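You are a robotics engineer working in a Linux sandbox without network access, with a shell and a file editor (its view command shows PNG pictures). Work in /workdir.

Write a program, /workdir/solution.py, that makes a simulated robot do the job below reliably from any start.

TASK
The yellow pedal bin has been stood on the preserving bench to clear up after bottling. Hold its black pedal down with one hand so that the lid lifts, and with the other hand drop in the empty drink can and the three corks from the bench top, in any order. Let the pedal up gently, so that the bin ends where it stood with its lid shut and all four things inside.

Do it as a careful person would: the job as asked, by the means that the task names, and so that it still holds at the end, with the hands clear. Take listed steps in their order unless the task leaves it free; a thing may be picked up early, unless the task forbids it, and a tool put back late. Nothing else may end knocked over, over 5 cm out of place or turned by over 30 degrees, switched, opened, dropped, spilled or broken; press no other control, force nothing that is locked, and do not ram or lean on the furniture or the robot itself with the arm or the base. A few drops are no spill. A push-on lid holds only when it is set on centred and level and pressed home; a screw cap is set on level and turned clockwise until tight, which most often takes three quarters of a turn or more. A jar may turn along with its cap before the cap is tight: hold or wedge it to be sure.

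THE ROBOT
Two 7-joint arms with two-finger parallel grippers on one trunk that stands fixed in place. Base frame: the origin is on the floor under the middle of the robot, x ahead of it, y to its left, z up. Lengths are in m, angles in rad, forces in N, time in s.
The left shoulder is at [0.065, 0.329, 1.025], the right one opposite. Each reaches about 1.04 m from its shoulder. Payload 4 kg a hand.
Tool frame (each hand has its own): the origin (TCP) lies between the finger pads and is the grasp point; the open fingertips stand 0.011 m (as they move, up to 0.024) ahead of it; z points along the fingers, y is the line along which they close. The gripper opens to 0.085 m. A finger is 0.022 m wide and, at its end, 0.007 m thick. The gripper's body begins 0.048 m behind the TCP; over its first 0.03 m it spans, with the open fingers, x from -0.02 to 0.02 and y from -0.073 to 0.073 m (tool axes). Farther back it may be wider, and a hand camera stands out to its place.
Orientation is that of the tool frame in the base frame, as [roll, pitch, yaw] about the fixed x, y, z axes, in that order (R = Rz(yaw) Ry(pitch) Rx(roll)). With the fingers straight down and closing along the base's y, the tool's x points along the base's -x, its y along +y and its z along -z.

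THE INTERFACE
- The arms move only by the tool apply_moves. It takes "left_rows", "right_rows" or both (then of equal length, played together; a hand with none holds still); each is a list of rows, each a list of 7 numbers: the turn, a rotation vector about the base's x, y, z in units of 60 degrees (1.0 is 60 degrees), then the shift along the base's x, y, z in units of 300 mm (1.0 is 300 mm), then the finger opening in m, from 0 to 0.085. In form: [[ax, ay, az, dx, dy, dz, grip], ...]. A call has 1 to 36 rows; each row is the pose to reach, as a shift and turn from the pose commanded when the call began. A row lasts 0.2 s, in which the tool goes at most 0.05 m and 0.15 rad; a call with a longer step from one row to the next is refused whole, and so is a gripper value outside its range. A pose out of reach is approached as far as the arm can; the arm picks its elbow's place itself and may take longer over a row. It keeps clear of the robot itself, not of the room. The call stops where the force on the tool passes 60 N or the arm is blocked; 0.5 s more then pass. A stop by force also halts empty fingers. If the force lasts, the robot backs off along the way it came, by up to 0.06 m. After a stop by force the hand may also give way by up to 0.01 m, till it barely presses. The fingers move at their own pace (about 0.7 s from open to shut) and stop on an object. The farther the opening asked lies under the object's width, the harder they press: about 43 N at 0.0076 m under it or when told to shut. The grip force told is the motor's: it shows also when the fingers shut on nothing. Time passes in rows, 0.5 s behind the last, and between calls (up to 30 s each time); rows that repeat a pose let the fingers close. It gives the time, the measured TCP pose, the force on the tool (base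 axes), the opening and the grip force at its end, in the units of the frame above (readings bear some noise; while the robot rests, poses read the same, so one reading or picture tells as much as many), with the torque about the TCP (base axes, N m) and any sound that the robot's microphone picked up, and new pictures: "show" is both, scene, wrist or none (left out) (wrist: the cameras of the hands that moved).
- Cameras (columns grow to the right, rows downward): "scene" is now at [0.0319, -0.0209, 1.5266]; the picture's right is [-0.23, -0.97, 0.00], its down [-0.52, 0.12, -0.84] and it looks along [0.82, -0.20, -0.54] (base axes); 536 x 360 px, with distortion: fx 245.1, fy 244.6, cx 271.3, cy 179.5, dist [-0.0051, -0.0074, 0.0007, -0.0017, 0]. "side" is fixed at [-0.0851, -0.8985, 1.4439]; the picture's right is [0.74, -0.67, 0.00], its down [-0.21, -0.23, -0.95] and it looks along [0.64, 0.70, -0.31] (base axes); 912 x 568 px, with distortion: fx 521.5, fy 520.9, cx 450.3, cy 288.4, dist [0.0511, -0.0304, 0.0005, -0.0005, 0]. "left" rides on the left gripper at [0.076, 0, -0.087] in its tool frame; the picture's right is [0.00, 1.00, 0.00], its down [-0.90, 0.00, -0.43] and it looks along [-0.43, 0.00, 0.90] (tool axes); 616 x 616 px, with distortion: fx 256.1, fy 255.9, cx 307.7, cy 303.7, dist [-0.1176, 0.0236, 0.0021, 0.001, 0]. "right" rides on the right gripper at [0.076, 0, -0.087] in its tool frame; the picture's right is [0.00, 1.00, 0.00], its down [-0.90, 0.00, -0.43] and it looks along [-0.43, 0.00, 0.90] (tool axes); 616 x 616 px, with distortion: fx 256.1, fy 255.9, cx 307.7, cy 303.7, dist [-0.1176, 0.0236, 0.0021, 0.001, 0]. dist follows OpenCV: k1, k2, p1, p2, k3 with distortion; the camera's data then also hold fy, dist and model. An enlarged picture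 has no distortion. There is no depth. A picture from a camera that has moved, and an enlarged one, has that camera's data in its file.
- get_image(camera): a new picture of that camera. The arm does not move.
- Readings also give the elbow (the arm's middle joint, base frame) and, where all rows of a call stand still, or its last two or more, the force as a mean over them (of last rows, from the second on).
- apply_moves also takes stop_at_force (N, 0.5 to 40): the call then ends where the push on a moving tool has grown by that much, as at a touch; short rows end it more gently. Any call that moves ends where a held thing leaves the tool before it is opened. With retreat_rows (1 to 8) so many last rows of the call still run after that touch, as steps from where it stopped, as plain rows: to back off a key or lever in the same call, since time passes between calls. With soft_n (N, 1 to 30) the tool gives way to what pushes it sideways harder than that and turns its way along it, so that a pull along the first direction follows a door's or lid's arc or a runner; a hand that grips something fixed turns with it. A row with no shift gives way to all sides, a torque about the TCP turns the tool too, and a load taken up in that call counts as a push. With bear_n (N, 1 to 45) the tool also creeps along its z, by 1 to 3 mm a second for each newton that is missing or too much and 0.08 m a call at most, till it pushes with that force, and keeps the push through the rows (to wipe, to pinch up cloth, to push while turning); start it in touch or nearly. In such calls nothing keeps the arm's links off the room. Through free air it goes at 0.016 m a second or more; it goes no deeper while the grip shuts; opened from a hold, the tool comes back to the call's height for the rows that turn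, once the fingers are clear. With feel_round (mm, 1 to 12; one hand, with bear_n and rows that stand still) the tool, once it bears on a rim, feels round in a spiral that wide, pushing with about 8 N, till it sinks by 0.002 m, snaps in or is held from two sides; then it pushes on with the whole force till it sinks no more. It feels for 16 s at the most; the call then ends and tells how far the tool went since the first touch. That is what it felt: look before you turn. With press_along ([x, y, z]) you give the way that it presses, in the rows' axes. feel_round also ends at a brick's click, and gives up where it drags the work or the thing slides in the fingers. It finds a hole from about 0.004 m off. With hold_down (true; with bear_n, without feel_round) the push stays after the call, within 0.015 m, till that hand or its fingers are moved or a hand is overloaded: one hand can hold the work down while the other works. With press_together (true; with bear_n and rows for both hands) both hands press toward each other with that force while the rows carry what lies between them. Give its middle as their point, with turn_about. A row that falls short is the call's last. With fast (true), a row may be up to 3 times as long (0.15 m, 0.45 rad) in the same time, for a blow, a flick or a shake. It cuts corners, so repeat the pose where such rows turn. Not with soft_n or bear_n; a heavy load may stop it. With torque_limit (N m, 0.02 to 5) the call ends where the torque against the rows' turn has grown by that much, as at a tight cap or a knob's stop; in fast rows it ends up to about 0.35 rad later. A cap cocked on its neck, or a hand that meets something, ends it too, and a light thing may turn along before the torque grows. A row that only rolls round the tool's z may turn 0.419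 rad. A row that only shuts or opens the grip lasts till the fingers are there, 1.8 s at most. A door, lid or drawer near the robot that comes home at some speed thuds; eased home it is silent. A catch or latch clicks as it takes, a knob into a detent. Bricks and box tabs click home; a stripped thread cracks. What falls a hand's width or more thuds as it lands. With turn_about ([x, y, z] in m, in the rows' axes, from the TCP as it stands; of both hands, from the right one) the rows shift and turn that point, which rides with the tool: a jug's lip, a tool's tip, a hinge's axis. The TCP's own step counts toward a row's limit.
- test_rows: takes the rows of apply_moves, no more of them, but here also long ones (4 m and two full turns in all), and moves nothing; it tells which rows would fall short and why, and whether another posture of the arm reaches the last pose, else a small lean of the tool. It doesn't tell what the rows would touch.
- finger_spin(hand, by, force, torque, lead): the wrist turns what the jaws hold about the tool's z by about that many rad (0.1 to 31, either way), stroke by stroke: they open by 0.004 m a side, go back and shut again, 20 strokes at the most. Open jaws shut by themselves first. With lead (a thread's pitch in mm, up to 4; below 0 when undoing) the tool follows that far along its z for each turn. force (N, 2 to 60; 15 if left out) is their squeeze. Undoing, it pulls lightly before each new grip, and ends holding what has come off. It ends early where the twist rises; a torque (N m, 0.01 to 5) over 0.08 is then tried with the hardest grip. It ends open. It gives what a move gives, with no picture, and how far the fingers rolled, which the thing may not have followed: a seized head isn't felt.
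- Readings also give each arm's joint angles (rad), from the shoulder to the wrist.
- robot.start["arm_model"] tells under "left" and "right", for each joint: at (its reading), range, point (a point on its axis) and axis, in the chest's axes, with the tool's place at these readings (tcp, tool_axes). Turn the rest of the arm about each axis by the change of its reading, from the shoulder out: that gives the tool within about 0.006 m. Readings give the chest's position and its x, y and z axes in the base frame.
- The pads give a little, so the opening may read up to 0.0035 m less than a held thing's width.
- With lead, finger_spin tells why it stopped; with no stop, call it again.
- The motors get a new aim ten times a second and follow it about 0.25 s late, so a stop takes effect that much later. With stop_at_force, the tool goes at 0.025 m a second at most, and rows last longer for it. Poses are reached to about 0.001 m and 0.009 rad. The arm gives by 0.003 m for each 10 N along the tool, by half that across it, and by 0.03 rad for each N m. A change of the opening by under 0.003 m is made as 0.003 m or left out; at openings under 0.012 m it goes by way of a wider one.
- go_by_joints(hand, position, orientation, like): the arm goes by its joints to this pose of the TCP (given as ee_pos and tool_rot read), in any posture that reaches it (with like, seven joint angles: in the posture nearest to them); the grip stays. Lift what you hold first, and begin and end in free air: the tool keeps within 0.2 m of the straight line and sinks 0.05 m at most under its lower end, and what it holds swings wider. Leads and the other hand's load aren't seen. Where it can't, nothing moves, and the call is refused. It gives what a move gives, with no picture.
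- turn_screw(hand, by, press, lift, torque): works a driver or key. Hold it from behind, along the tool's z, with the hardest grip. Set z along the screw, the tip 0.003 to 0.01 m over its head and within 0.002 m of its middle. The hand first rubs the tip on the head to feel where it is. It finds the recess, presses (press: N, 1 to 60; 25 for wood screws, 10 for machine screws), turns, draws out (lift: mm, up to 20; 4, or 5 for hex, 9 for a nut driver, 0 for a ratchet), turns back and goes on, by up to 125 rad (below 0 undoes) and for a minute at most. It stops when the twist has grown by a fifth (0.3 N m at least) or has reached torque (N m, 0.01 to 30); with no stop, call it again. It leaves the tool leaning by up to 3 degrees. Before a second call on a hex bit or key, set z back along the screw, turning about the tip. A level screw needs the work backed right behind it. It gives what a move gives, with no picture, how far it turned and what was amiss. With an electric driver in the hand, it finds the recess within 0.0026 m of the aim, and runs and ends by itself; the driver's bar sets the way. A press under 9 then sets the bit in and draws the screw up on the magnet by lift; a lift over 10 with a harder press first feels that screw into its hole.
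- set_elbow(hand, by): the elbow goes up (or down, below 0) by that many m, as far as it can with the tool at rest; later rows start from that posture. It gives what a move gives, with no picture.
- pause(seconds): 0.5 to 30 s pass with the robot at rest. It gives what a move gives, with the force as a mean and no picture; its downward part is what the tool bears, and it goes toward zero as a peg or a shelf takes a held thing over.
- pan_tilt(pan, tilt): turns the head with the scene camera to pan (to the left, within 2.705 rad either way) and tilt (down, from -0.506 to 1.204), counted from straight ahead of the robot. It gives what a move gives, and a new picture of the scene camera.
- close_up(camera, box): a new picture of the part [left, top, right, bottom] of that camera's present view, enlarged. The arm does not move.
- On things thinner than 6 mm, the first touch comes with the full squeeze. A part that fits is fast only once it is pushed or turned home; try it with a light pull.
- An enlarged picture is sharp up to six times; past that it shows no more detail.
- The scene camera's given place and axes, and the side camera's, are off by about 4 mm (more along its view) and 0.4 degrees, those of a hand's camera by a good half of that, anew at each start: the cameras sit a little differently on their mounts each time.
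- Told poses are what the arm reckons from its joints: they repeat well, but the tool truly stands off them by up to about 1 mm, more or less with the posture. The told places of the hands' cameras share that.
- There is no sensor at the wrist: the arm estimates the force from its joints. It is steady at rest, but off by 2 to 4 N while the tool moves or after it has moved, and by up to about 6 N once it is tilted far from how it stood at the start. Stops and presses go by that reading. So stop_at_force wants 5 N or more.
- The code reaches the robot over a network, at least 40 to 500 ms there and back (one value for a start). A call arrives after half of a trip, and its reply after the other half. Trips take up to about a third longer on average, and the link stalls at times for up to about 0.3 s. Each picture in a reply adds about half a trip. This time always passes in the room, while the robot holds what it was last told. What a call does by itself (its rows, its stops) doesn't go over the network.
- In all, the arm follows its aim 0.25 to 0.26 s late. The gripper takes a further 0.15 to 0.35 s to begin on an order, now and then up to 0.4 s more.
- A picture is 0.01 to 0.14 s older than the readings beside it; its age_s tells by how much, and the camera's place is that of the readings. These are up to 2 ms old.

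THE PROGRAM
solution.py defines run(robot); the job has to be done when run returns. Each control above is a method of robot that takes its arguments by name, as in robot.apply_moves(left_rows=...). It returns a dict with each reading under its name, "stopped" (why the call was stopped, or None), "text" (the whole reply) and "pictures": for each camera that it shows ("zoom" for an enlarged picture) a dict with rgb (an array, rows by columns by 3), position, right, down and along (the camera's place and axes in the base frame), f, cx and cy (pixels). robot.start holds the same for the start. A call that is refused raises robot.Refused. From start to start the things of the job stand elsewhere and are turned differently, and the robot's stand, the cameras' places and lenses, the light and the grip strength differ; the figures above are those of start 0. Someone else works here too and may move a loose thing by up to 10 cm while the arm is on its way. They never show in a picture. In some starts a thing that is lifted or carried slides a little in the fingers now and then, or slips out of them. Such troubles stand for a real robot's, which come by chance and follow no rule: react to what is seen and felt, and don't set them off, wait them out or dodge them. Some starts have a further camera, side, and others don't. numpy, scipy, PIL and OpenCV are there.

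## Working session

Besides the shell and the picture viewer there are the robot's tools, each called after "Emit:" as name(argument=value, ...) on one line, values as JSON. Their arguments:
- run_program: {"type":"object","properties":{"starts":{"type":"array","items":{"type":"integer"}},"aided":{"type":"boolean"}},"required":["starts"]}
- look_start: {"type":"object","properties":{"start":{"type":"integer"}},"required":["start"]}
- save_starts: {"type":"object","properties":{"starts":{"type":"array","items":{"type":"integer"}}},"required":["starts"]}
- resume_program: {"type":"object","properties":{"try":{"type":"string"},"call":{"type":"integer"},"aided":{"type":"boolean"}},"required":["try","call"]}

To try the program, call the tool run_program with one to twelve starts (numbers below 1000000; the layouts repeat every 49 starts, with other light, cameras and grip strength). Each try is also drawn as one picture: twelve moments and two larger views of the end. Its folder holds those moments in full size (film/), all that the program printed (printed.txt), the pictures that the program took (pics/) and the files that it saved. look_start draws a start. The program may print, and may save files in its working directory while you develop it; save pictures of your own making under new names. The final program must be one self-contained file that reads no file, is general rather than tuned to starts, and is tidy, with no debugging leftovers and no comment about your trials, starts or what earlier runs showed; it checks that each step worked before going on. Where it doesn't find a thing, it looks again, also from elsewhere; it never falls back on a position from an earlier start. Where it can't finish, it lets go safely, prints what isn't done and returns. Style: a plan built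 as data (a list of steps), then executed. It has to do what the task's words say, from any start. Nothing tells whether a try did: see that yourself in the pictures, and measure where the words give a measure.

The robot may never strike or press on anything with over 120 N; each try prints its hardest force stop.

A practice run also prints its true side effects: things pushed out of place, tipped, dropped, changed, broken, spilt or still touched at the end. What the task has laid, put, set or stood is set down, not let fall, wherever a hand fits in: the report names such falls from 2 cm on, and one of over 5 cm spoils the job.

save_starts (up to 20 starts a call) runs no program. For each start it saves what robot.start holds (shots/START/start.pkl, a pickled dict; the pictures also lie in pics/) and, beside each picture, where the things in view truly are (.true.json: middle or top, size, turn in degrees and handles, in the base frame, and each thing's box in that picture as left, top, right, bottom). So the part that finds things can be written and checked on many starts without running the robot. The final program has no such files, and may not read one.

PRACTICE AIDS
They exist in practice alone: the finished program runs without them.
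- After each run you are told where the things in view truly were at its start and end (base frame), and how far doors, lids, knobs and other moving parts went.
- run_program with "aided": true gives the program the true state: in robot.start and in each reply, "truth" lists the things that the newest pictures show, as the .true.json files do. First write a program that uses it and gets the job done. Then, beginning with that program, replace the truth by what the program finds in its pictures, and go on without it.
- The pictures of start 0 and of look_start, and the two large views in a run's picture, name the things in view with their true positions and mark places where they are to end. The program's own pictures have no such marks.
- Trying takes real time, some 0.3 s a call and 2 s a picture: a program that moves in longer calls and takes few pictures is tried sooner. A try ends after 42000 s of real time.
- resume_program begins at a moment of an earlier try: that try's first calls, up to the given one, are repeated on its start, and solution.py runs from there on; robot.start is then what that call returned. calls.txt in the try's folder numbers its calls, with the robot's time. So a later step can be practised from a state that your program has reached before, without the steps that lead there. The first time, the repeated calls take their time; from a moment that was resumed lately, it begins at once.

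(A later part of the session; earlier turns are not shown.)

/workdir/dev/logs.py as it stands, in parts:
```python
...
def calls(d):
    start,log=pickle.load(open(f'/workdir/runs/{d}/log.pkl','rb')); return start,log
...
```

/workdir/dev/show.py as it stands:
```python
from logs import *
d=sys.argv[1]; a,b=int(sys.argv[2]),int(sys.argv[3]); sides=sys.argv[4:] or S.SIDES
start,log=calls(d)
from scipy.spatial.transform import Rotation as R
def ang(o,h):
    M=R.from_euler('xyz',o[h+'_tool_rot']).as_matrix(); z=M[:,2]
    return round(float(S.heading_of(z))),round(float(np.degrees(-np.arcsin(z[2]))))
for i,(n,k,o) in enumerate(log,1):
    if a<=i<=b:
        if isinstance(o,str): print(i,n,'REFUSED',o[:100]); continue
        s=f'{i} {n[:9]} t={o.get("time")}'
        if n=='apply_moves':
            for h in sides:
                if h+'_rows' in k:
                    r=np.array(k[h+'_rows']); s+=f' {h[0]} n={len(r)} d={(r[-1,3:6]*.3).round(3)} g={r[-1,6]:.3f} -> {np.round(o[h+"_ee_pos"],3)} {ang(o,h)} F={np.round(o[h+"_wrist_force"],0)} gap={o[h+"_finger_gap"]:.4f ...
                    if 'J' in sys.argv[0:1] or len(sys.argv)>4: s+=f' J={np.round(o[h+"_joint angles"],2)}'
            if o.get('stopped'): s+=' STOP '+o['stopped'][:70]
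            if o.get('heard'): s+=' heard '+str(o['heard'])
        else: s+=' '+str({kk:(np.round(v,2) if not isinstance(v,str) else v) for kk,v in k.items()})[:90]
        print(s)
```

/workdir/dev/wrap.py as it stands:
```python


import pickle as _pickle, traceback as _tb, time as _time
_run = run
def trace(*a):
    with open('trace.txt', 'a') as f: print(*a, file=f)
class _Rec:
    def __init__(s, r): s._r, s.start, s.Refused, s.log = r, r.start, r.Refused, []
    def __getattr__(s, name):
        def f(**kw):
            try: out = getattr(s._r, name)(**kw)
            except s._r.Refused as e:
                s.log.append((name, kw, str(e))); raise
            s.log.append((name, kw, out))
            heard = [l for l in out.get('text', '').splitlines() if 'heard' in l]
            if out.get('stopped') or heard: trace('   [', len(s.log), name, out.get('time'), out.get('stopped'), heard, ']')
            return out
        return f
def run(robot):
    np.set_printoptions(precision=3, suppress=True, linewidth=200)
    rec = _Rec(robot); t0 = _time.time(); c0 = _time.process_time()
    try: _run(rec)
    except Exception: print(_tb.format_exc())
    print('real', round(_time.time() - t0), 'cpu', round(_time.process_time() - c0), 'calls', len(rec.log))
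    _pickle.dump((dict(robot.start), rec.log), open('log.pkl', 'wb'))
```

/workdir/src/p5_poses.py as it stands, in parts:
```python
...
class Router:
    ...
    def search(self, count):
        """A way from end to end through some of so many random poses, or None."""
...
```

View /workdir/runs/026_start98/film.png

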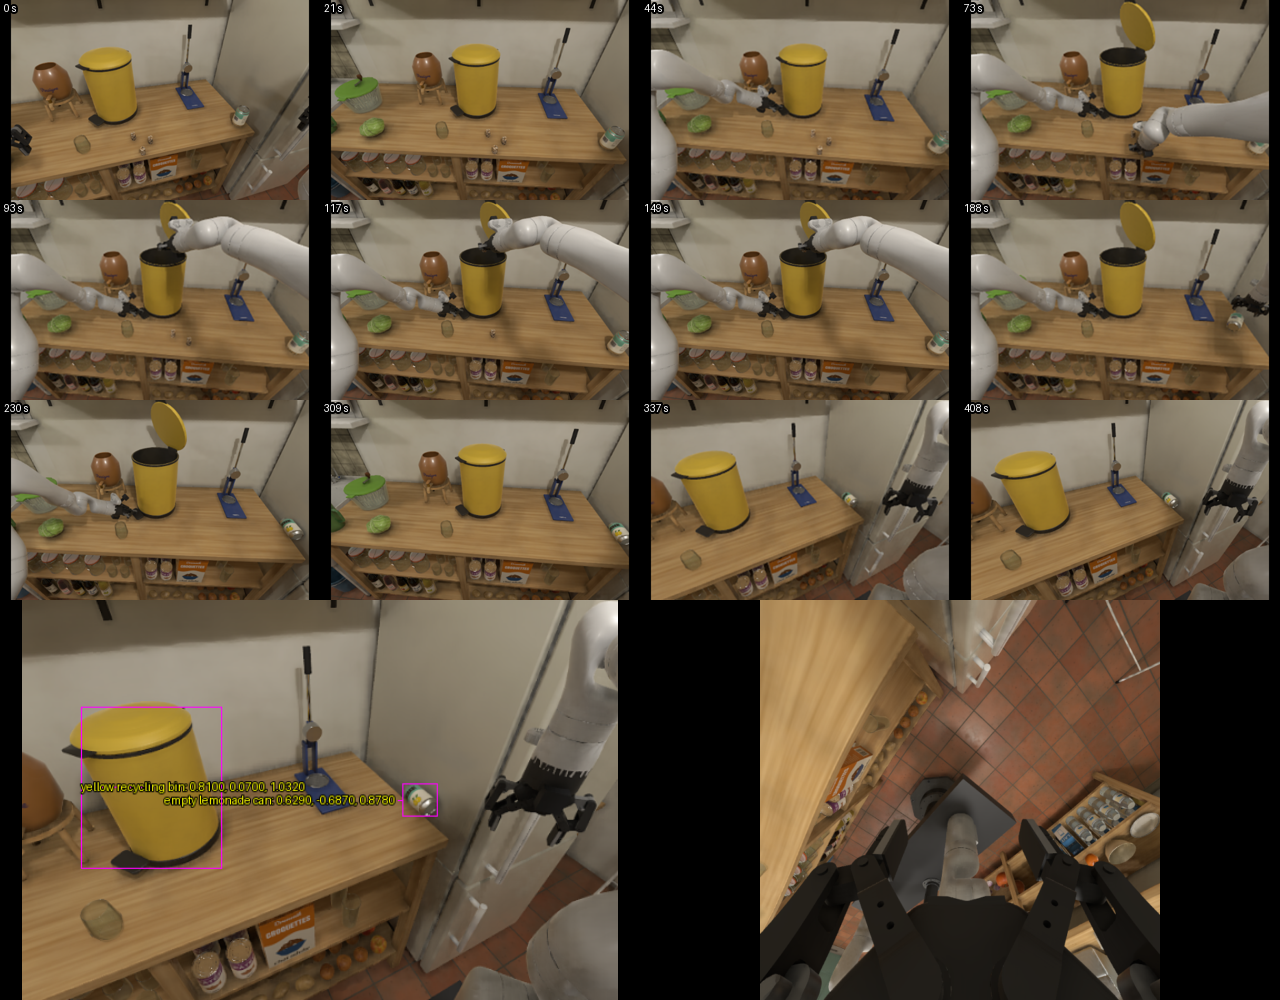

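```bash
cd /workdir/dev; grep -v '^ease\|^press\|^cruet\|^crock\|^squeeze\|^arc\|^again' ../runs/026_start103/trace.txt | cut -c1-250 | sed 's/np.float64//g'; cat > t_truth.py <<'E'
from logs import *
d=sys.argv[1]; a,b=int(sys.argv[2]),int(sys.argv[3]); pat=sys.argv[4]
start,log=calls(d)
for i,(n,k,o) in enumerate(log,1):
    if a<=i<=b and not isinstance(o,str) and o.get('truth') and n!='close_up':
        print(i,n,k.get('camera',''),[(t['name'][:5],np.round(t['centre'],3).tolist()) for t in o['truth'] if re.search(pat,t['name'])])
E
python3 t_truth.py 026_start103 1 125 cork; python3 show.py 026_start103 62 110 left | cut -c1-170; python3 t_truth.py 026_start134 1 300 lettuce | grep -v '\[\]'
```

```text
step get_ready [] 0.0
step survey [] 24.6
Approach(turn=(0.0), shift=array([-0.,  0.]), pedal_hand='right', cost=(1.3109103204401775), moves=[], things=[Thing(kind='cork', xy=array([0.483, 0.087]), lying=None, rough=True), Thing(kind='cork', xy=array([ 0.505, -0.121]), ly
step press_pedal ['right'] 26.9
   [ 27 apply_moves 62.4 None ['heard: click'] ]
step drop_in ['left', Thing(kind='cork', xy=array([0.483, 0.087]), lying=None, rough=True)] 68.2
head error [-0.006 -0.005]
   [ 41 go_by_joints 91.1 stopped (left hand): the held thing left the tool; the commanded pose is now the measured one [] ]
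   [ 62 apply_moves 135.5 None ['heard: thud'] ]
step drop_in ['left', Thing(kind='cork', xy=array([ 0.5  , -0.118]), lying=None, rough=False)] 137.8
head error [-0.005  0.009]
   [ 108 apply_moves 229.9 None ['heard: thud, thud'] ]
step drop_in ['left', Thing(kind='cork', xy=array([ 0.597, -0.056]), lying=None, rough=True)] 232.1
head error [-0.002 -0.001]
step drop_in ['left', Thing(kind='can', xy=array([ 0.522, -0.329]), lying=None, rough=True)] 255.9
head error [0.002 0.002]
   [ 146 apply_moves 302.6 None ['heard: thud'] ]
step put_back [] 304.6
step park [] 304.6
step ease_pedal_up [] 318.1
step park [] 388.6
step check_lid_shut [] 398.2
step survey [] 399.6
Approach(turn=0.0, shift=array([0., 0.]), pedal_hand='', cost=10.0, moves=[], things=[])
step restore_bin [] 523.1
step park [] 523.1
1 apply_moves  [('cork', [0.501, -0.122, 0.881]), ('cork', [0.599, -0.064, 0.881]), ('cork', [0.478, 0.083, 0.881])]
2 go_by_joints  [('cork', [0.501, -0.122, 0.881]), ('cork', [0.599, -0.064, 0.881]), ('cork', [0.478, 0.083, 0.881])]
3 go_by_joints  [('cork', [0.501, -0.122, 0.881]), ('cork', [0.599, -0.064, 0.881]), ('cork', [0.478, 0.083, 0.881])]
4 pan_tilt  [('cork', [0.501, -0.122, 0.881]), ('cork', [0.599, -0.064, 0.881]), ('cork', [0.478, 0.083, 0.881])]
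5 pan_tilt  [('cork', [0.501, -0.122, 0.881]), ('cork', [0.599, -0.064, 0.881]), ('cork', [0.478, 0.083, 0.881])]
12 apply_moves  [('cork', [0.501, -0.122, 0.881]), ('cork', [0.599, -0.064, 0.881]), ('cork', [0.478, 0.083, 0.881])]
13 go_by_joints  [('cork', [0.501, -0.122, 0.881]), ('cork', [0.599, -0.064, 0.881]), ('cork', [0.478, 0.083, 0.881])]
14 go_by_joints  [('cork', [0.501, -0.122, 0.881]), ('cork', [0.599, -0.064, 0.881]), ('cork', [0.478, 0.083, 0.881])]
15 go_by_joints  [('cork', [0.501, -0.122, 0.881]), ('cork', [0.599, -0.064, 0.881]), ('cork', [0.478, 0.083, 0.881])]
16 pan_tilt  [('cork', [0.501, -0.122, 0.881]), ('cork', [0.599, -0.064, 0.881]), ('cork', [0.478, 0.083, 0.881])]
18 get_image right [('cork', [0.501, -0.122, 0.881]), ('cork', [0.599, -0.064, 0.881]), ('cork', [0.478, 0.083, 0.881])]
19 apply_moves  [('cork', [0.501, -0.122, 0.881]), ('cork', [0.599, -0.064, 0.881]), ('cork', [0.478, 0.083, 0.881])]
20 apply_moves  [('cork', [0.501, -0.122, 0.881]), ('cork', [0.599, -0.064, 0.881]), ('cork', [0.478, 0.083, 0.881])]
21 apply_moves  [('cork', [0.501, -0.122, 0.881]), ('cork', [0.599, -0.064, 0.881]), ('cork', [0.478, 0.083, 0.881])]
22 apply_moves  [('cork', [0.501, -0.122, 0.881]), ('cork', [0.599, -0.064, 0.881]), ('cork', [0.478, 0.083, 0.881])]
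23 apply_moves  [('cork', [0.501, -0.122, 0.881]), ('cork', [0.599, -0.064, 0.881]), ('cork', [0.478, 0.083, 0.881])]
24 apply_moves  [('cork', [0.501, -0.122, 0.881]), ('cork', [0.599, -0.064, 0.881]), ('cork', [0.478, 0.083, 0.881])]
25 apply_moves  [('cork', [0.501, -0.122, 0.881]), ('cork', [0.599, -0.064, 0.881]), ('cork', [0.478, 0.083, 0.881])]
26 apply_moves  [('cork', [0.501, -0.122, 0.881]), ('cork', [0.599, -0.064, 0.881]), ('cork', [0.478, 0.083, 0.881])]
27 apply_moves  [('cork', [0.501, -0.122, 0.881]), ('cork', [0.599, -0.064, 0.881]), ('cork', [0.478, 0.083, 0.881])]
28 apply_moves  [('cork', [0.501, -0.122, 0.881]), ('cork', [0.599, -0.064, 0.881]), ('cork', [0.478, 0.083, 0.881])]
29 apply_moves  [('cork', [0.501, -0.122, 0.881]), ('cork', [0.599, -0.064, 0.881]), ('cork', [0.478, 0.083, 0.881])]
30 apply_moves  [('cork', [0.501, -0.122, 0.881]), ('cork', [0.599, -0.064, 0.881]), ('cork', [0.478, 0.083, 0.881])]
31 pan_tilt  [('cork', [0.501, -0.122, 0.881]), ('cork', [0.599, -0.064, 0.881]), ('cork', [0.478, 0.083, 0.881])]
32 apply_moves  [('cork', [0.501, -0.122, 0.881]), ('cork', [0.599, -0.064, 0.881]), ('cork', [0.478, 0.083, 0.881])]
33 go_by_joints  [('cork', [0.501, -0.122, 0.881]), ('cork', [0.599, -0.064, 0.881]), ('cork', [0.478, 0.083, 0.881])]
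34 go_by_joints  [('cork', [0.501, -0.122, 0.881]), ('cork', [0.599, -0.064, 0.881]), ('cork', [0.478, 0.083, 0.881])]
35 go_by_joints  [('cork', [0.501, -0.122, 0.881]), ('cork', [0.599, -0.064, 0.881]), ('cork', [0.478, 0.083, 0.881])]
36 get_image left [('cork', [0.501, -0.122, 0.881]), ('cork', [0.599, -0.064, 0.881]), ('cork', [0.478, 0.083, 0.881])]
37 apply_moves  [('cork', [0.501, -0.122, 0.881]), ('cork', [0.599, -0.064, 0.881]), ('cork', [0.478, 0.083, 0.881])]
38 apply_moves  [('cork', [0.501, -0.122, 0.881]), ('cork', [0.599, -0.064, 0.881]), ('cork', [0.478, 0.083, 0.881])]
39 apply_moves  [('cork', [0.501, -0.122, 0.881]), ('cork', [0.599, -0.064, 0.881]), ('cork', [0.477, 0.082, 0.881])]
40 apply_moves  [('cork', [0.501, -0.122, 0.881]), ('cork', [0.599, -0.064, 0.881]), ('cork', [0.47, 0.084, 0.929])]
41 go_by_joints  [('cork', [0.501, -0.122, 0.881]), ('cork', [0.599, -0.064, 0.881]), ('cork', [0.625, 0.015, 0.872])]
42 apply_moves  [('cork', [0.501, -0.122, 0.881]), ('cork', [0.599, -0.064, 0.881]), ('cork', [0.625, 0.015, 0.872])]
43 apply_moves  [('cork', [0.501, -0.122, 0.881]), ('cork', [0.599, -0.064, 0.881]), ('cork', [0.625, 0.015, 0.872])]
44 apply_moves  [('cork', [0.501, -0.122, 0.881]), ('cork', [0.599, -0.064, 0.881]), ('cork', [0.625, 0.015, 0.872])]
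45 apply_moves  [('cork', [0.501, -0.122, 0.881]), ('cork', [0.599, -0.064, 0.881]), ('cork', [0.625, 0.015, 0.872])]
46 go_by_joints  [('cork', [0.501, -0.122, 0.881]), ('cork', [0.599, -0.064, 0.881]), ('cork', [0.625, 0.015, 0.872])]
47 get_image left [('cork', [0.501, -0.122, 0.881]), ('cork', [0.599, -0.064, 0.881]), ('cork', [0.625, 0.015, 0.872])]
48 apply_moves  [('cork', [0.501, -0.122, 0.881]), ('cork', [0.599, -0.064, 0.881]), ('cork', [0.625, 0.015, 0.872])]
49 go_by_joints  [('cork', [0.501, -0.122, 0.881]), ('cork', [0.599, -0.064, 0.881]), ('cork', [0.625, 0.015, 0.872])]
50 get_image left [('cork', [0.501, -0.122, 0.881]), ('cork', [0.599, -0.064, 0.881]), ('cork', [0.625, 0.015, 0.872])]
51 apply_moves  [('cork', [0.501, -0.122, 0.881]), ('cork', [0.599, -0.064, 0.881]), ('cork', [0.625, 0.015, 0.872])]
52 apply_moves  [('cork', [0.501, -0.122, 0.881]), ('cork', [0.599, -0.064, 0.881]), ('cork', [0.625, 0.015, 0.872])]
53 apply_moves  [('cork', [0.501, -0.122, 0.881]), ('cork', [0.599, -0.064, 0.881]), ('cork', [0.625, 0.013, 0.872])]
54 apply_moves  [('cork', [0.501, -0.122, 0.881]), ('cork', [0.599, -0.064, 0.881]), ('cork', [0.618, 0.017, 0.921])]
55 go_by_joints  [('cork', [0.501, -0.122, 0.881]), ('cork', [0.599, -0.064, 0.881]), ('cork', [0.718, 0.021, 1.106])]
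56 go_by_joints  [('cork', [0.501, -0.122, 0.881]), ('cork', [0.599, -0.064, 0.881]), ('cork', [0.664, -0.026, 1.212])]
57 go_by_joints  [('cork', [0.501, -0.122, 0.881]), ('cork', [0.599, -0.064, 0.881]), ('cork', [0.62, -0.062, 1.293])]
58 go_by_joints  [('cork', [0.501, -0.122, 0.881]), ('cork', [0.599, -0.064, 0.881]), ('cork', [0.686, -0.117, 1.282])]
59 go_by_joints  [('cork', [0.501, -0.122, 0.881]), ('cork', [0.599, -0.064, 0.881]), ('cork', [0.736, -0.16, 1.275])]
60 pan_tilt  [('cork', [0.501, -0.122, 0.881]), ('cork', [0.599, -0.064, 0.881]), ('cork', [0.737, -0.16, 1.274])]
61 go_by_joints  [('cork', [0.501, -0.122, 0.881]), ('cork', [0.599, -0.064, 0.881]), ('cork', [0.803, -0.184, 1.274])]
62 apply_moves  [('cork', [0.501, -0.122, 0.881]), ('cork', [0.599, -0.064, 0.881]), ('cork', [0.75, -0.163, 0.896])]
63 apply_moves  [('cork', [0.501, -0.122, 0.881]), ('cork', [0.599, -0.064, 0.881]), ('cork', [0.75, -0.163, 0.896])]
64 apply_moves  [('cork', [0.501, -0.122, 0.881]), ('cork', [0.599, -0.064, 0.881]), ('cork', [0.75, -0.163, 0.896])]
65 go_by_joints  [('cork', [0.501, -0.122, 0.881]), ('cork', [0.599, -0.064, 0.881]), ('cork', [0.75, -0.163, 0.896])]
66 go_by_joints  [('cork', [0.501, -0.122, 0.881]), ('cork', [0.599, -0.064, 0.881]), ('cork', [0.75, -0.163, 0.896])]
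67 go_by_joints  [('cork', [0.501, -0.122, 0.881]), ('cork', [0.599, -0.064, 0.881]), ('cork', [0.75, -0.163, 0.896])]
68 go_by_joints  [('cork', [0.501, -0.122, 0.881]), ('cork', [0.599, -0.064, 0.881]), ('cork', [0.75, -0.163, 0.896])]
69 get_image left [('cork', [0.501, -0.122, 0.881]), ('cork', [0.599, -0.064, 0.881]), ('cork', [0.75, -0.163, 0.896])]
70 apply_moves  [('cork', [0.553, -0.09, 0.881]), ('cork', [0.599, -0.064, 0.881]), ('cork', [0.75, -0.163, 0.896])]
71 apply_moves  [('cork', [0.571, -0.08, 0.881]), ('cork', [0.599, -0.064, 0.881]), ('cork', [0.75, -0.163, 0.896])]
72 apply_moves  [('cork', [0.571, -0.08, 0.881]), ('cork', [0.599, -0.064, 0.881]), ('cork', [0.75, -0.163, 0.896])]
73 apply_moves  [('cork', [0.571, -0.08, 0.881]), ('cork', [0.599, -0.064, 0.881]), ('cork', [0.75, -0.163, 0.896])]
74 apply_moves  [('cork', [0.571, -0.08, 0.881]), ('cork', [0.599, -0.064, 0.881]), ('cork', [0.75, -0.163, 0.896])]
75 go_by_joints  [('cork', [0.571, -0.08, 0.881]), ('cork', [0.599, -0.064, 0.881]), ('cork', [0.75, -0.163, 0.896])]
76 get_image left [('cork', [0.571, -0.08, 0.881]), ('cork', [0.599, -0.064, 0.881]), ('cork', [0.75, -0.163, 0.896])]
77 go_by_joints  [('cork', [0.571, -0.08, 0.881]), ('cork', [0.599, -0.064, 0.881]), ('cork', [0.75, -0.163, 0.896])]
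78 get_image left [('cork', [0.571, -0.08, 0.881]), ('cork', [0.599, -0.064, 0.881]), ('cork', [0.75, -0.163, 0.896])]
79 go_by_joints  [('cork', [0.571, -0.08, 0.881]), ('cork', [0.599, -0.064, 0.881]), ('cork', [0.75, -0.163, 0.896])]
80 go_by_joints  [('cork', [0.571, -0.08, 0.881]), ('cork', [0.599, -0.064, 0.881]), ('cork', [0.75, -0.163, 0.896])]
81 go_by_joints  [('cork', [0.571, -0.08, 0.881]), ('cork', [0.599, -0.064, 0.881]), ('cork', [0.75, -0.163, 0.896])]
82 pan_tilt  [('cork', [0.571, -0.08, 0.881]), ('cork', [0.599, -0.064, 0.881]), ('cork', [0.75, -0.163, 0.896])]
89 go_by_joints  [('cork', [0.571, -0.08, 0.881]), ('cork', [0.599, -0.064, 0.881]), ('cork', [0.75, -0.163, 0.896])]
90 go_by_joints  [('cork', [0.571, -0.08, 0.881]), ('cork', [0.599, -0.064, 0.881]), ('cork', [0.75, -0.163, 0.896])]
91 go_by_joints  [('cork', [0.571, -0.08, 0.881]), ('cork', [0.599, -0.064, 0.881]), ('cork', [0.75, -0.163, 0.896])]
92 get_image left [('cork', [0.571, -0.08, 0.881]), ('cork', [0.599, -0.064, 0.881]), ('cork', [0.75, -0.163, 0.896])]
93 apply_moves  [('cork', [0.571, -0.08, 0.881]), ('cork', [0.599, -0.064, 0.881]), ('cork', [0.75, -0.163, 0.896])]
94 go_by_joints  [('cork', [0.571, -0.08, 0.881]), ('cork', [0.599, -0.064, 0.881]), ('cork', [0.75, -0.163, 0.896])]
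95 get_image left [('cork', [0.571, -0.08, 0.881]), ('cork', [0.599, -0.064, 0.881]), ('cork', [0.75, -0.163, 0.896])]
96 apply_moves  [('cork', [0.571, -0.08, 0.881]), ('cork', [0.599, -0.064, 0.881]), ('cork', [0.75, -0.163, 0.896])]
97 apply_moves  [('cork', [0.571, -0.08, 0.881]), ('cork', [0.599, -0.064, 0.881]), ('cork', [0.75, -0.163, 0.896])]
98 apply_moves  [('cork', [0.575, -0.085, 0.881]), ('cork', [0.6, -0.065, 0.881]), ('cork', [0.75, -0.163, 0.896])]
99 apply_moves  [('cork', [0.57, -0.089, 0.929]), ('cork', [0.594, -0.07, 0.929]), ('cork', [0.75, -0.163, 0.896])]
100 go_by_joints  [('cork', [0.601, -0.071, 0.966]), ('cork', [0.629, -0.058, 0.972]), ('cork', [0.75, -0.163, 0.896])]
101 go_by_joints  [('cork', [0.646, -0.047, 1.017]), ('cork', [0.674, -0.043, 1.031]), ('cork', [0.75, -0.163, 0.896])]
102 go_by_joints  [('cork', [0.616, -0.086, 1.163]), ('cork', [0.639, -0.094, 1.181]), ('cork', [0.75, -0.163, 0.896])]
103 go_by_joints  [('cork', [0.592, -0.117, 1.275]), ('cork', [0.61, -0.133, 1.299]), ('cork', [0.75, -0.163, 0.896])]
104 go_by_joints  [('cork', [0.651, -0.141, 1.267]), ('cork', [0.667, -0.149, 1.295]), ('cork', [0.75, -0.163, 0.896])]
105 go_by_joints  [('cork', [0.696, -0.159, 1.261]), ('cork', [0.709, -0.161, 1.292]), ('cork', [0.75, -0.163, 0.896])]
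106 pan_tilt  [('cork', [0.696, -0.158, 1.261]), ('cork', [0.709, -0.16, 1.292]), ('cork', [0.75, -0.163, 0.896])]
107 go_by_joints  [('cork', [0.766, -0.169, 1.261]), ('cork', [0.779, -0.171, 1.292]), ('cork', [0.75, -0.163, 0.896])]
108 apply_moves  [('cork', [0.764, -0.227, 0.896]), ('cork', [0.897, -0.191, 0.896]), ('cork', [0.748, -0.165, 0.896])]
109 apply_moves  [('cork', [0.764, -0.227, 0.896]), ('cork', [0.897, -0.191, 0.896]), ('cork', [0.748, -0.165, 0.896])]
110 apply_moves  [('cork', [0.764, -0.227, 0.896]), ('cork', [0.897, -0.191, 0.896]), ('cork', [0.748, -0.165, 0.896])]
111 go_by_joints  [('cork', [0.764, -0.227, 0.896]), ('cork', [0.897, -0.191, 0.896]), ('cork', [0.748, -0.165, 0.896])]
112 go_by_joints  [('cork', [0.764, -0.227, 0.896]), ('cork', [0.897, -0.191, 0.896]), ('cork', [0.748, -0.165, 0.896])]
113 go_by_joints  [('cork', [0.764, -0.227, 0.896]), ('cork', [0.897, -0.191, 0.896]), ('cork', [0.748, -0.165, 0.896])]
114 go_by_joints  [('cork', [0.764, -0.227, 0.896]), ('cork', [0.897, -0.191, 0.896]), ('cork', [0.749, -0.165, 0.896])]
115 get_image left [('cork', [0.764, -0.227, 0.896]), ('cork', [0.897, -0.191, 0.896]), ('cork', [0.749, -0.165, 0.896])]
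116 go_by_joints  [('cork', [0.764, -0.227, 0.896]), ('cork', [0.897, -0.191, 0.896]), ('cork', [0.749, -0.165, 0.896])]
117 get_image left [('cork', [0.764, -0.227, 0.896]), ('cork', [0.897, -0.191, 0.896]), ('cork', [0.749, -0.165, 0.896])]
118 go_by_joints  [('cork', [0.764, -0.227, 0.896]), ('cork', [0.897, -0.191, 0.896]), ('cork', [0.749, -0.165, 0.896])]
119 go_by_joints  [('cork', [0.764, -0.227, 0.896]), ('cork', [0.897, -0.191, 0.896]), ('cork', [0.749, -0.165, 0.896])]
120 go_by_joints  [('cork', [0.764, -0.227, 0.896]), ('cork', [0.897, -0.191, 0.896]), ('cork', [0.749, -0.165, 0.896])]
121 pan_tilt  [('cork', [0.764, -0.227, 0.896]), ('cork', [0.897, -0.191, 0.896]), ('cork', [0.749, -0.165, 0.896])]
62 apply_mov t=135.5 l n=2 d=[0. 0. 0.] g=0.064 -> [ 0.784 -0.177  1.276] (-20, 0) F=[-0.  2.  1.] gap=0.0640 gf=0 J=[ 0.76  0.73  0.04  1.04  2.01  0.41 -2.08] heard thu
63 apply_mov t=137.8 l n=6 d=[-0.066  0.024 -0.   ] g=0.064 -> [ 0.717 -0.153  1.276] (-20, 0) F=[0. 3. 2.] gap=0.0640 gf=0 J=[ 0.78  0.57 -0.02  1.33  2.18  0.55 -2.25]
64 apply_mov t=139.5 l n=2 d=[0. 0. 0.] g=0.048 -> [ 0.718 -0.153  1.276] (-20, 0) F=[0. 3. 2.] gap=0.0480 gf=0 J=[ 0.78  0.57 -0.02  1.33  2.18  0.55 -2.25]
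65 go_by_joi t=142.0 {'hand': 'left', 'position': array([ 0.55, -0.1 ,  1.22]), 'orientation': array([-3.03, -1
66 go_by_joi t=146.4 {'hand': 'left', 'position': array([ 0.53, -0.1 ,  1.15]), 'orientation': array([-3.11, -1
67 go_by_joi t=150.2 {'hand': 'left', 'position': array([ 0.49, -0.09,  1.06]), 'orientation': array([-3.14, -0
68 go_by_joi t=152.1 {'hand': 'left', 'position': array([ 0.47, -0.09,  0.99]), 'orientation': array([ 3.14, -0
69 get_image t=None {'camera': 'left'}
70 apply_mov t=154.5 l n=4 d=[ 0.009 -0.014 -0.037] g=0.048 -> [ 0.479 -0.102  0.951] (-46, 68) F=[0. 2. 2.] gap=0.0480 gf=0 J=[ 0.78  0.52 -0.03  1.55  0.02  0.68 -0.02]
71 apply_mov t=157.8 l n=5 d=[ 0.016 -0.016 -0.055] g=0.048 -> [ 0.496 -0.118  0.897] (-46, 67) F=[-1.  0.  2.] gap=0.0480 gf=0 J=[ 0.78  0.64 -0.03  1.55  0.03  0.56 -0.
72 apply_mov t=159.6 l n=2 d=[0. 0. 0.] g=0.018 -> [ 0.495 -0.118  0.897] (-46, 67) F=[-1.  0.  2.] gap=0.0181 gf=0 J=[ 0.78  0.63 -0.03  1.55  0.03  0.56 -0.02]
73 apply_mov t=161.3 l n=2 d=[0. 0. 0.] g=0.048 -> [ 0.495 -0.118  0.897] (-45, 67) F=[-1.  1.  2.] gap=0.0480 gf=0 J=[ 0.78  0.64 -0.03  1.56  0.03  0.56 -0.02]
74 apply_mov t=164.0 l n=9 d=[-0.027  0.027  0.092] g=0.048 -> [ 0.468 -0.091  0.989] (-46, 68) F=[-0.  0.  0.] gap=0.0480 gf=0 J=[ 0.77  0.45 -0.04  1.54  0.03  0.76 -0.
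75 go_by_joi t=167.4 {'hand': 'left', 'position': array([ 0.5 , -0.11,  1.  ]), 'orientation': array([ 3.14, -0
76 get_image t=None {'camera': 'left'}
77 go_by_joi t=171.3 {'hand': 'left', 'position': array([ 0.44, -0.06,  1.04]), 'orientation': array([ 3.14, -0
78 get_image t=None {'camera': 'left'}
79 go_by_joi t=175.1 {'hand': 'left', 'position': array([0.36, 0.18, 1.08]), 'orientation': array([ 3.14, -0.25
80 go_by_joi t=177.9 {'hand': 'left', 'position': array([0.29, 0.37, 1.11]), 'orientation': array([ 3.14, -0.11
81 go_by_joi t=180.6 {'hand': 'left', 'position': array([0.24, 0.51, 1.14]), 'orientation': array([ 3.14, -0.  
82 pan_tilt t=182.1 {'pan': np.float64(0.05), 'tilt': np.float64(0.66)}
83 close_up t=None {'camera': 'scene', 'box': array([  0,  65, 180, 185])}
84 close_up t=None {'camera': 'scene', 'box': array([178,  65, 358, 185])}
85 close_up t=None {'camera': 'scene', 'box': array([356,  65, 536, 185])}
86 close_up t=None {'camera': 'scene', 'box': array([  0, 178, 180, 298])}
87 close_up t=None {'camera': 'scene', 'box': array([178, 178, 358, 298])}
88 close_up t=None {'camera': 'scene', 'box': array([356, 178, 536, 298])}
89 go_by_joi t=189.5 {'hand': 'left', 'position': array([0.34, 0.32, 1.09]), 'orientation': array([ 3.14, -0.08
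90 go_by_joi t=192.7 {'hand': 'left', 'position': array([0.42, 0.15, 1.05]), 'orientation': array([ 3.14, -0.16
91 go_by_joi t=195.7 {'hand': 'left', 'position': array([ 0.54, -0.09,  0.99]), 'orientation': array([ 3.14, -0
92 get_image t=None {'camera': 'left'}
93 apply_mov t=198.0 l n=2 d=[0. 0. 0.] g=0.064 -> [ 0.541 -0.088  0.993] (31, 75) F=[0. 2. 1.] gap=0.0640 gf=0 J=[ 0.84  0.81  0.02  0.84  0.25  1.45 -1.4 ]
94 go_by_joi t=199.7 {'hand': 'left', 'position': array([ 0.55, -0.1 ,  0.98]), 'orientation': array([ 3.14, -0
95 get_image t=None {'camera': 'left'}
96 apply_mov t=202.8 l n=4 d=[ 0.013  0.01  -0.037] g=0.064 -> [ 0.566 -0.091  0.946] (40, 67) F=[-1.  0.  2.] gap=0.0640 gf=0 J=[ 0.88  0.92  0.03  0.79  0.37  1.43 -1.6
97 apply_mov t=206.1 l n=6 d=[ 0.018  0.014 -0.056] g=0.064 -> [ 0.584 -0.077  0.89 ] (40, 67) F=[-2.  1.  2.] gap=0.0640 gf=0 J=[ 0.85  0.97  0.04  0.88  0.38  1.29 -1.6
98 apply_mov t=208.1 l n=2 d=[0. 0. 0.] g=0.018 -> [ 0.584 -0.077  0.89 ] (39, 67) F=[-1.  1.  2.] gap=0.0237 gf=17 J=[ 0.85  0.96  0.04  0.89  0.38  1.28 -1.62]
99 apply_mov t=210.1 l n=5 d=[-0.006 -0.005  0.048] g=0.018 -> [ 0.578 -0.082  0.938] (39, 67) F=[-2.  0.  1.] gap=0.0237 gf=18 J=[ 0.86  0.93  0.04  0.81  0.37  1.4  -1.
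100 go_by_joi t=212.2 {'hand': 'left', 'position': array([ 0.61, -0.07,  0.98]), 'orientation': array([-3.12, -0
101 go_by_joi t=214.2 {'hand': 'left', 'position': array([ 0.65, -0.05,  1.03]), 'orientation': array([-3.06, -0
102 go_by_joi t=216.2 {'hand': 'left', 'position': array([ 0.62, -0.09,  1.18]), 'orientation': array([-2.91, -1
103 go_by_joi t=218.9 {'hand': 'left', 'position': array([ 0.59, -0.12,  1.29]), 'orientation': array([-2.69, -1
104 go_by_joi t=222.6 {'hand': 'left', 'position': array([ 0.65, -0.14,  1.28]), 'orientation': array([-2.67, -1
105 go_by_joi t=224.6 {'hand': 'left', 'position': array([ 0.69, -0.16,  1.28]), 'orientation': array([ 2.99, -1
106 pan_tilt t=226.2 {'pan': np.float64(-0.18), 'tilt': np.float64(0.66)}
107 go_by_joi t=228.0 {'hand': 'left', 'position': array([ 0.76, -0.17,  1.28]), 'orientation': array([ 2.99, -1
108 apply_mov t=229.9 l n=2 d=[0. 0. 0.] g=0.064 -> [ 0.761 -0.168  1.276] (-8, 0) F=[-1.  3.  3.] gap=0.0644 gf=0 J=[ 0.85  0.76  0.    0.98  1.77  0.72 -1.83] heard thu
109 apply_mov t=232.1 l n=6 d=[-0.069  0.01  -0.001] g=0.064 -> [ 0.692 -0.157  1.276] (-8, 0) F=[0. 2. 1.] gap=0.0644 gf=0 J=[ 0.94  0.63  0.01  1.23  1.84  0.82 -1.97]
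110 apply_mov t=233.8 l n=2 d=[0. 0. 0.] g=0.048 -> [ 0.692 -0.157  1.275] (-8, 0) F=[-0.  3.  2.] gap=0.0484 gf=0 J=[ 0.94  0.63  0.01  1.23  1.85  0.82 -1.97]
1 apply_moves  [('lettu', [0.6, 0.55, 0.906])]
2 go_by_joints  [('lettu', [0.6, 0.55, 0.906])]
3 go_by_joints  [('lettu', [0.6, 0.55, 0.906])]
4 pan_tilt  [('lettu', [0.6, 0.55, 0.906])]
5 pan_tilt  [('lettu', [0.6, 0.55, 0.906])]
12 go_by_joints  [('lettu', [0.6, 0.55, 0.906])]
13 go_by_joints  [('lettu', [0.6, 0.55, 0.906])]
14 get_image left [('lettu', [0.6, 0.55, 0.906])]
15 go_by_joints  [('lettu', [0.6, 0.55, 0.906])]
16 go_by_joints  [('lettu', [0.6, 0.55, 0.906])]
17 apply_moves  [('lettu', [0.6, 0.55, 0.906])]
18 go_by_joints  [('lettu', [0.6, 0.55, 0.906])]
19 go_by_joints  [('lettu', [0.6, 0.55, 0.906])]
65 go_by_joints  [('lettu', [0.6, 0.55, 0.906])]
66 go_by_joints  [('lettu', [0.6, 0.55, 0.906])]
67 go_by_joints  [('lettu', [0.6, 0.55, 0.906])]
68 go_by_joints  [('lettu', [0.6, 0.55, 0.906])]
69 go_by_joints  [('lettu', [0.6, 0.55, 0.906])]
70 go_by_joints  [('lettu', [0.6, 0.55, 0.906])]
71 go_by_joints  [('lettu', [0.6, 0.55, 0.906])]
72 go_by_joints  [('lettu', [0.6, 0.55, 0.906])]
73 go_by_joints  [('lettu', [0.6, 0.55, 0.906])]
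74 go_by_joints  [('lettu', [0.6, 0.55, 0.906])]
75 go_by_joints  [('lettu', [0.6, 0.55, 0.906])]
76 go_by_joints  [('lettu', [0.6, 0.55, 0.906])]
77 pan_tilt  [('lettu', [0.6, 0.55, 0.906])]
79 get_image right [('lettu', [0.6, 0.55, 0.906])]
80 apply_moves  [('lettu', [0.6, 0.55, 0.906])]
81 apply_moves  [('lettu', [0.6, 0.55, 0.906])]
82 apply_moves  [('lettu', [0.6, 0.55, 0.906])]
83 apply_moves  [('lettu', [0.6, 0.55, 0.906])]
84 apply_moves  [('lettu', [0.6, 0.55, 0.906])]
85 apply_moves  [('lettu', [0.6, 0.55, 0.906])]
86 apply_moves  [('lettu', [0.6, 0.55, 0.906])]
87 apply_moves  [('lettu', [0.6, 0.55, 0.906])]
88 apply_moves  [('lettu', [0.6, 0.55, 0.906])]
89 apply_moves  [('lettu', [0.6, 0.55, 0.906])]
90 apply_moves  [('lettu', [0.6, 0.55, 0.906])]
91 apply_moves  [('lettu', [0.6, 0.55, 0.906])]
92 pan_tilt  [('lettu', [0.6, 0.55, 0.906])]
93 apply_moves  [('lettu', [0.6, 0.55, 0.906])]
94 go_by_joints  [('lettu', [0.6, 0.55, 0.906])]
131 go_by_joints  [('lettu', [0.6, 0.55, 0.906])]
132 go_by_joints  [('lettu', [0.6, 0.55, 0.906])]
133 go_by_joints  [('lettu', [0.6, 0.55, 0.906])]
134 go_by_joints  [('lettu', [0.6, 0.55, 0.906])]
135 get_image left [('lettu', [0.6, 0.55, 0.906])]
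136 apply_moves  [('lettu', [0.6, 0.55, 0.906])]
137 apply_moves  [('lettu', [0.606, 0.554, 0.906])]
138 apply_moves  [('lettu', [0.606, 0.554, 0.906])]
139 apply_moves  [('lettu', [0.606, 0.554, 0.906])]
140 go_by_joints  [('lettu', [0.606, 0.554, 0.906])]
141 go_by_joints  [('lettu', [0.606, 0.554, 0.906])]
142 go_by_joints  [('lettu', [0.606, 0.554, 0.906])]
143 go_by_joints  [('lettu', [0.606, 0.554, 0.906])]
144 go_by_joints  [('lettu', [0.606, 0.554, 0.906])]
145 go_by_joints  [('lettu', [0.606, 0.554, 0.906])]
146 go_by_joints  [('lettu', [0.606, 0.554, 0.906])]
157 go_by_joints  [('lettu', [0.606, 0.554, 0.906])]
158 get_image left [('lettu', [0.606, 0.554, 0.906])]
159 apply_moves  [('lettu', [0.606, 0.554, 0.906])]
160 apply_moves  [('lettu', [0.606, 0.554, 0.906])]
161 apply_moves  [('lettu', [0.606, 0.554, 0.906])]
162 apply_moves  [('lettu', [0.606, 0.554, 0.906])]
174 go_by_joints  [('lettu', [0.606, 0.554, 0.906])]
175 go_by_joints  [('lettu', [0.606, 0.554, 0.906])]
176 go_by_joints  [('lettu', [0.606, 0.554, 0.906])]
177 apply_moves  [('lettu', [0.606, 0.554, 0.906])]
178 apply_moves  [('lettu', [0.606, 0.554, 0.906])]
179 apply_moves  [('lettu', [0.606, 0.554, 0.906])]
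180 apply_moves  [('lettu', [0.606, 0.554, 0.906])]
181 apply_moves  [('lettu', [0.606, 0.554, 0.906])]
182 apply_moves  [('lettu', [0.606, 0.554, 0.906])]
183 apply_moves  [('lettu', [0.606, 0.554, 0.906])]
184 apply_moves  [('lettu', [0.606, 0.554, 0.906])]
185 apply_moves  [('lettu', [0.606, 0.554, 0.906])]
186 apply_moves  [('lettu', [0.606, 0.554, 0.906])]
187 apply_moves  [('lettu', [0.606, 0.554, 0.906])]
188 apply_moves  [('lettu', [0.606, 0.554, 0.906])]
189 apply_moves  [('lettu', [0.606, 0.554, 0.906])]
190 apply_moves  [('lettu', [0.606, 0.554, 0.906])]
191 apply_moves  [('lettu', [0.606, 0.554, 0.906])]
192 apply_moves  [('lettu', [0.606, 0.554, 0.906])]
193 apply_moves  [('lettu', [0.606, 0.554, 0.906])]
194 apply_moves  [('lettu', [0.606, 0.554, 0.906])]
195 apply_moves  [('lettu', [0.606, 0.554, 0.906])]
196 go_by_joints  [('lettu', [0.606, 0.554, 0.906])]
197 go_by_joints  [('lettu', [0.606, 0.554, 0.906])]
198 go_by_joints  [('lettu', [0.606, 0.554, 0.906])]
199 pan_tilt  [('lettu', [0.606, 0.554, 0.906])]
200 pan_tilt  [('lettu', [0.606, 0.554, 0.906])]
207 apply_moves  [('lettu', [0.606, 0.554, 0.906])]
208 go_by_joints  [('lettu', [0.606, 0.554, 0.906])]
209 go_by_joints  [('lettu', [0.606, 0.554, 0.906])]
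245 go_by_joints  [('lettu', [0.606, 0.554, 0.906])]
246 go_by_joints  [('lettu', [0.606, 0.554, 0.906])]
247 go_by_joints  [('lettu', [0.606, 0.554, 0.906])]
248 go_by_joints  [('lettu', [0.606, 0.554, 0.906])]
249 go_by_joints  [('lettu', [0.606, 0.554, 0.906])]
250 go_by_joints  [('lettu', [0.606, 0.554, 0.906])]
251 go_by_joints  [('lettu', [0.606, 0.554, 0.906])]
252 go_by_joints  [('lettu', [0.606, 0.554, 0.906])]
253 go_by_joints  [('lettu', [0.606, 0.554, 0.906])]
```

```bash
cd /workdir; ls; cat build.sh; wc -l src/*.py; ls runs 2>/dev/null | tail
```

```text
__pycache__
build.sh
dev
dev_common.py
pics
runs
shots
solution.py
src
src_bak1
src_bak2
src_bak3
src_bak4
src_bak5
start0
starts.txt
view
#!/bin/bash
# ./build.sh [dev]  -> solution.py (dev: with trace lines and the call recorder)
cd /workdir
if [ "$1" = dev ]; then cat src/p*.py dev/wrap.py > solution.py; else cat src/p*.py | grep -v '^ *trace(' > solution.py; fi
python3 -m py_compile solution.py && wc -l solution.py
  365 src/p1_base.py
  123 src/p2_arm.py
  214 src/p3_see.py
  218 src/p4_find.py
  279 src/p5_poses.py
  117 src/p6_plan.py
  112 src/p7_body.py
  566 src/p8_job.py
 1994 total
026_start104
026_start107
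026_start120
026_start134
026_start136
026_start141
026_start142
026_start143
026_start146
026_start98
```

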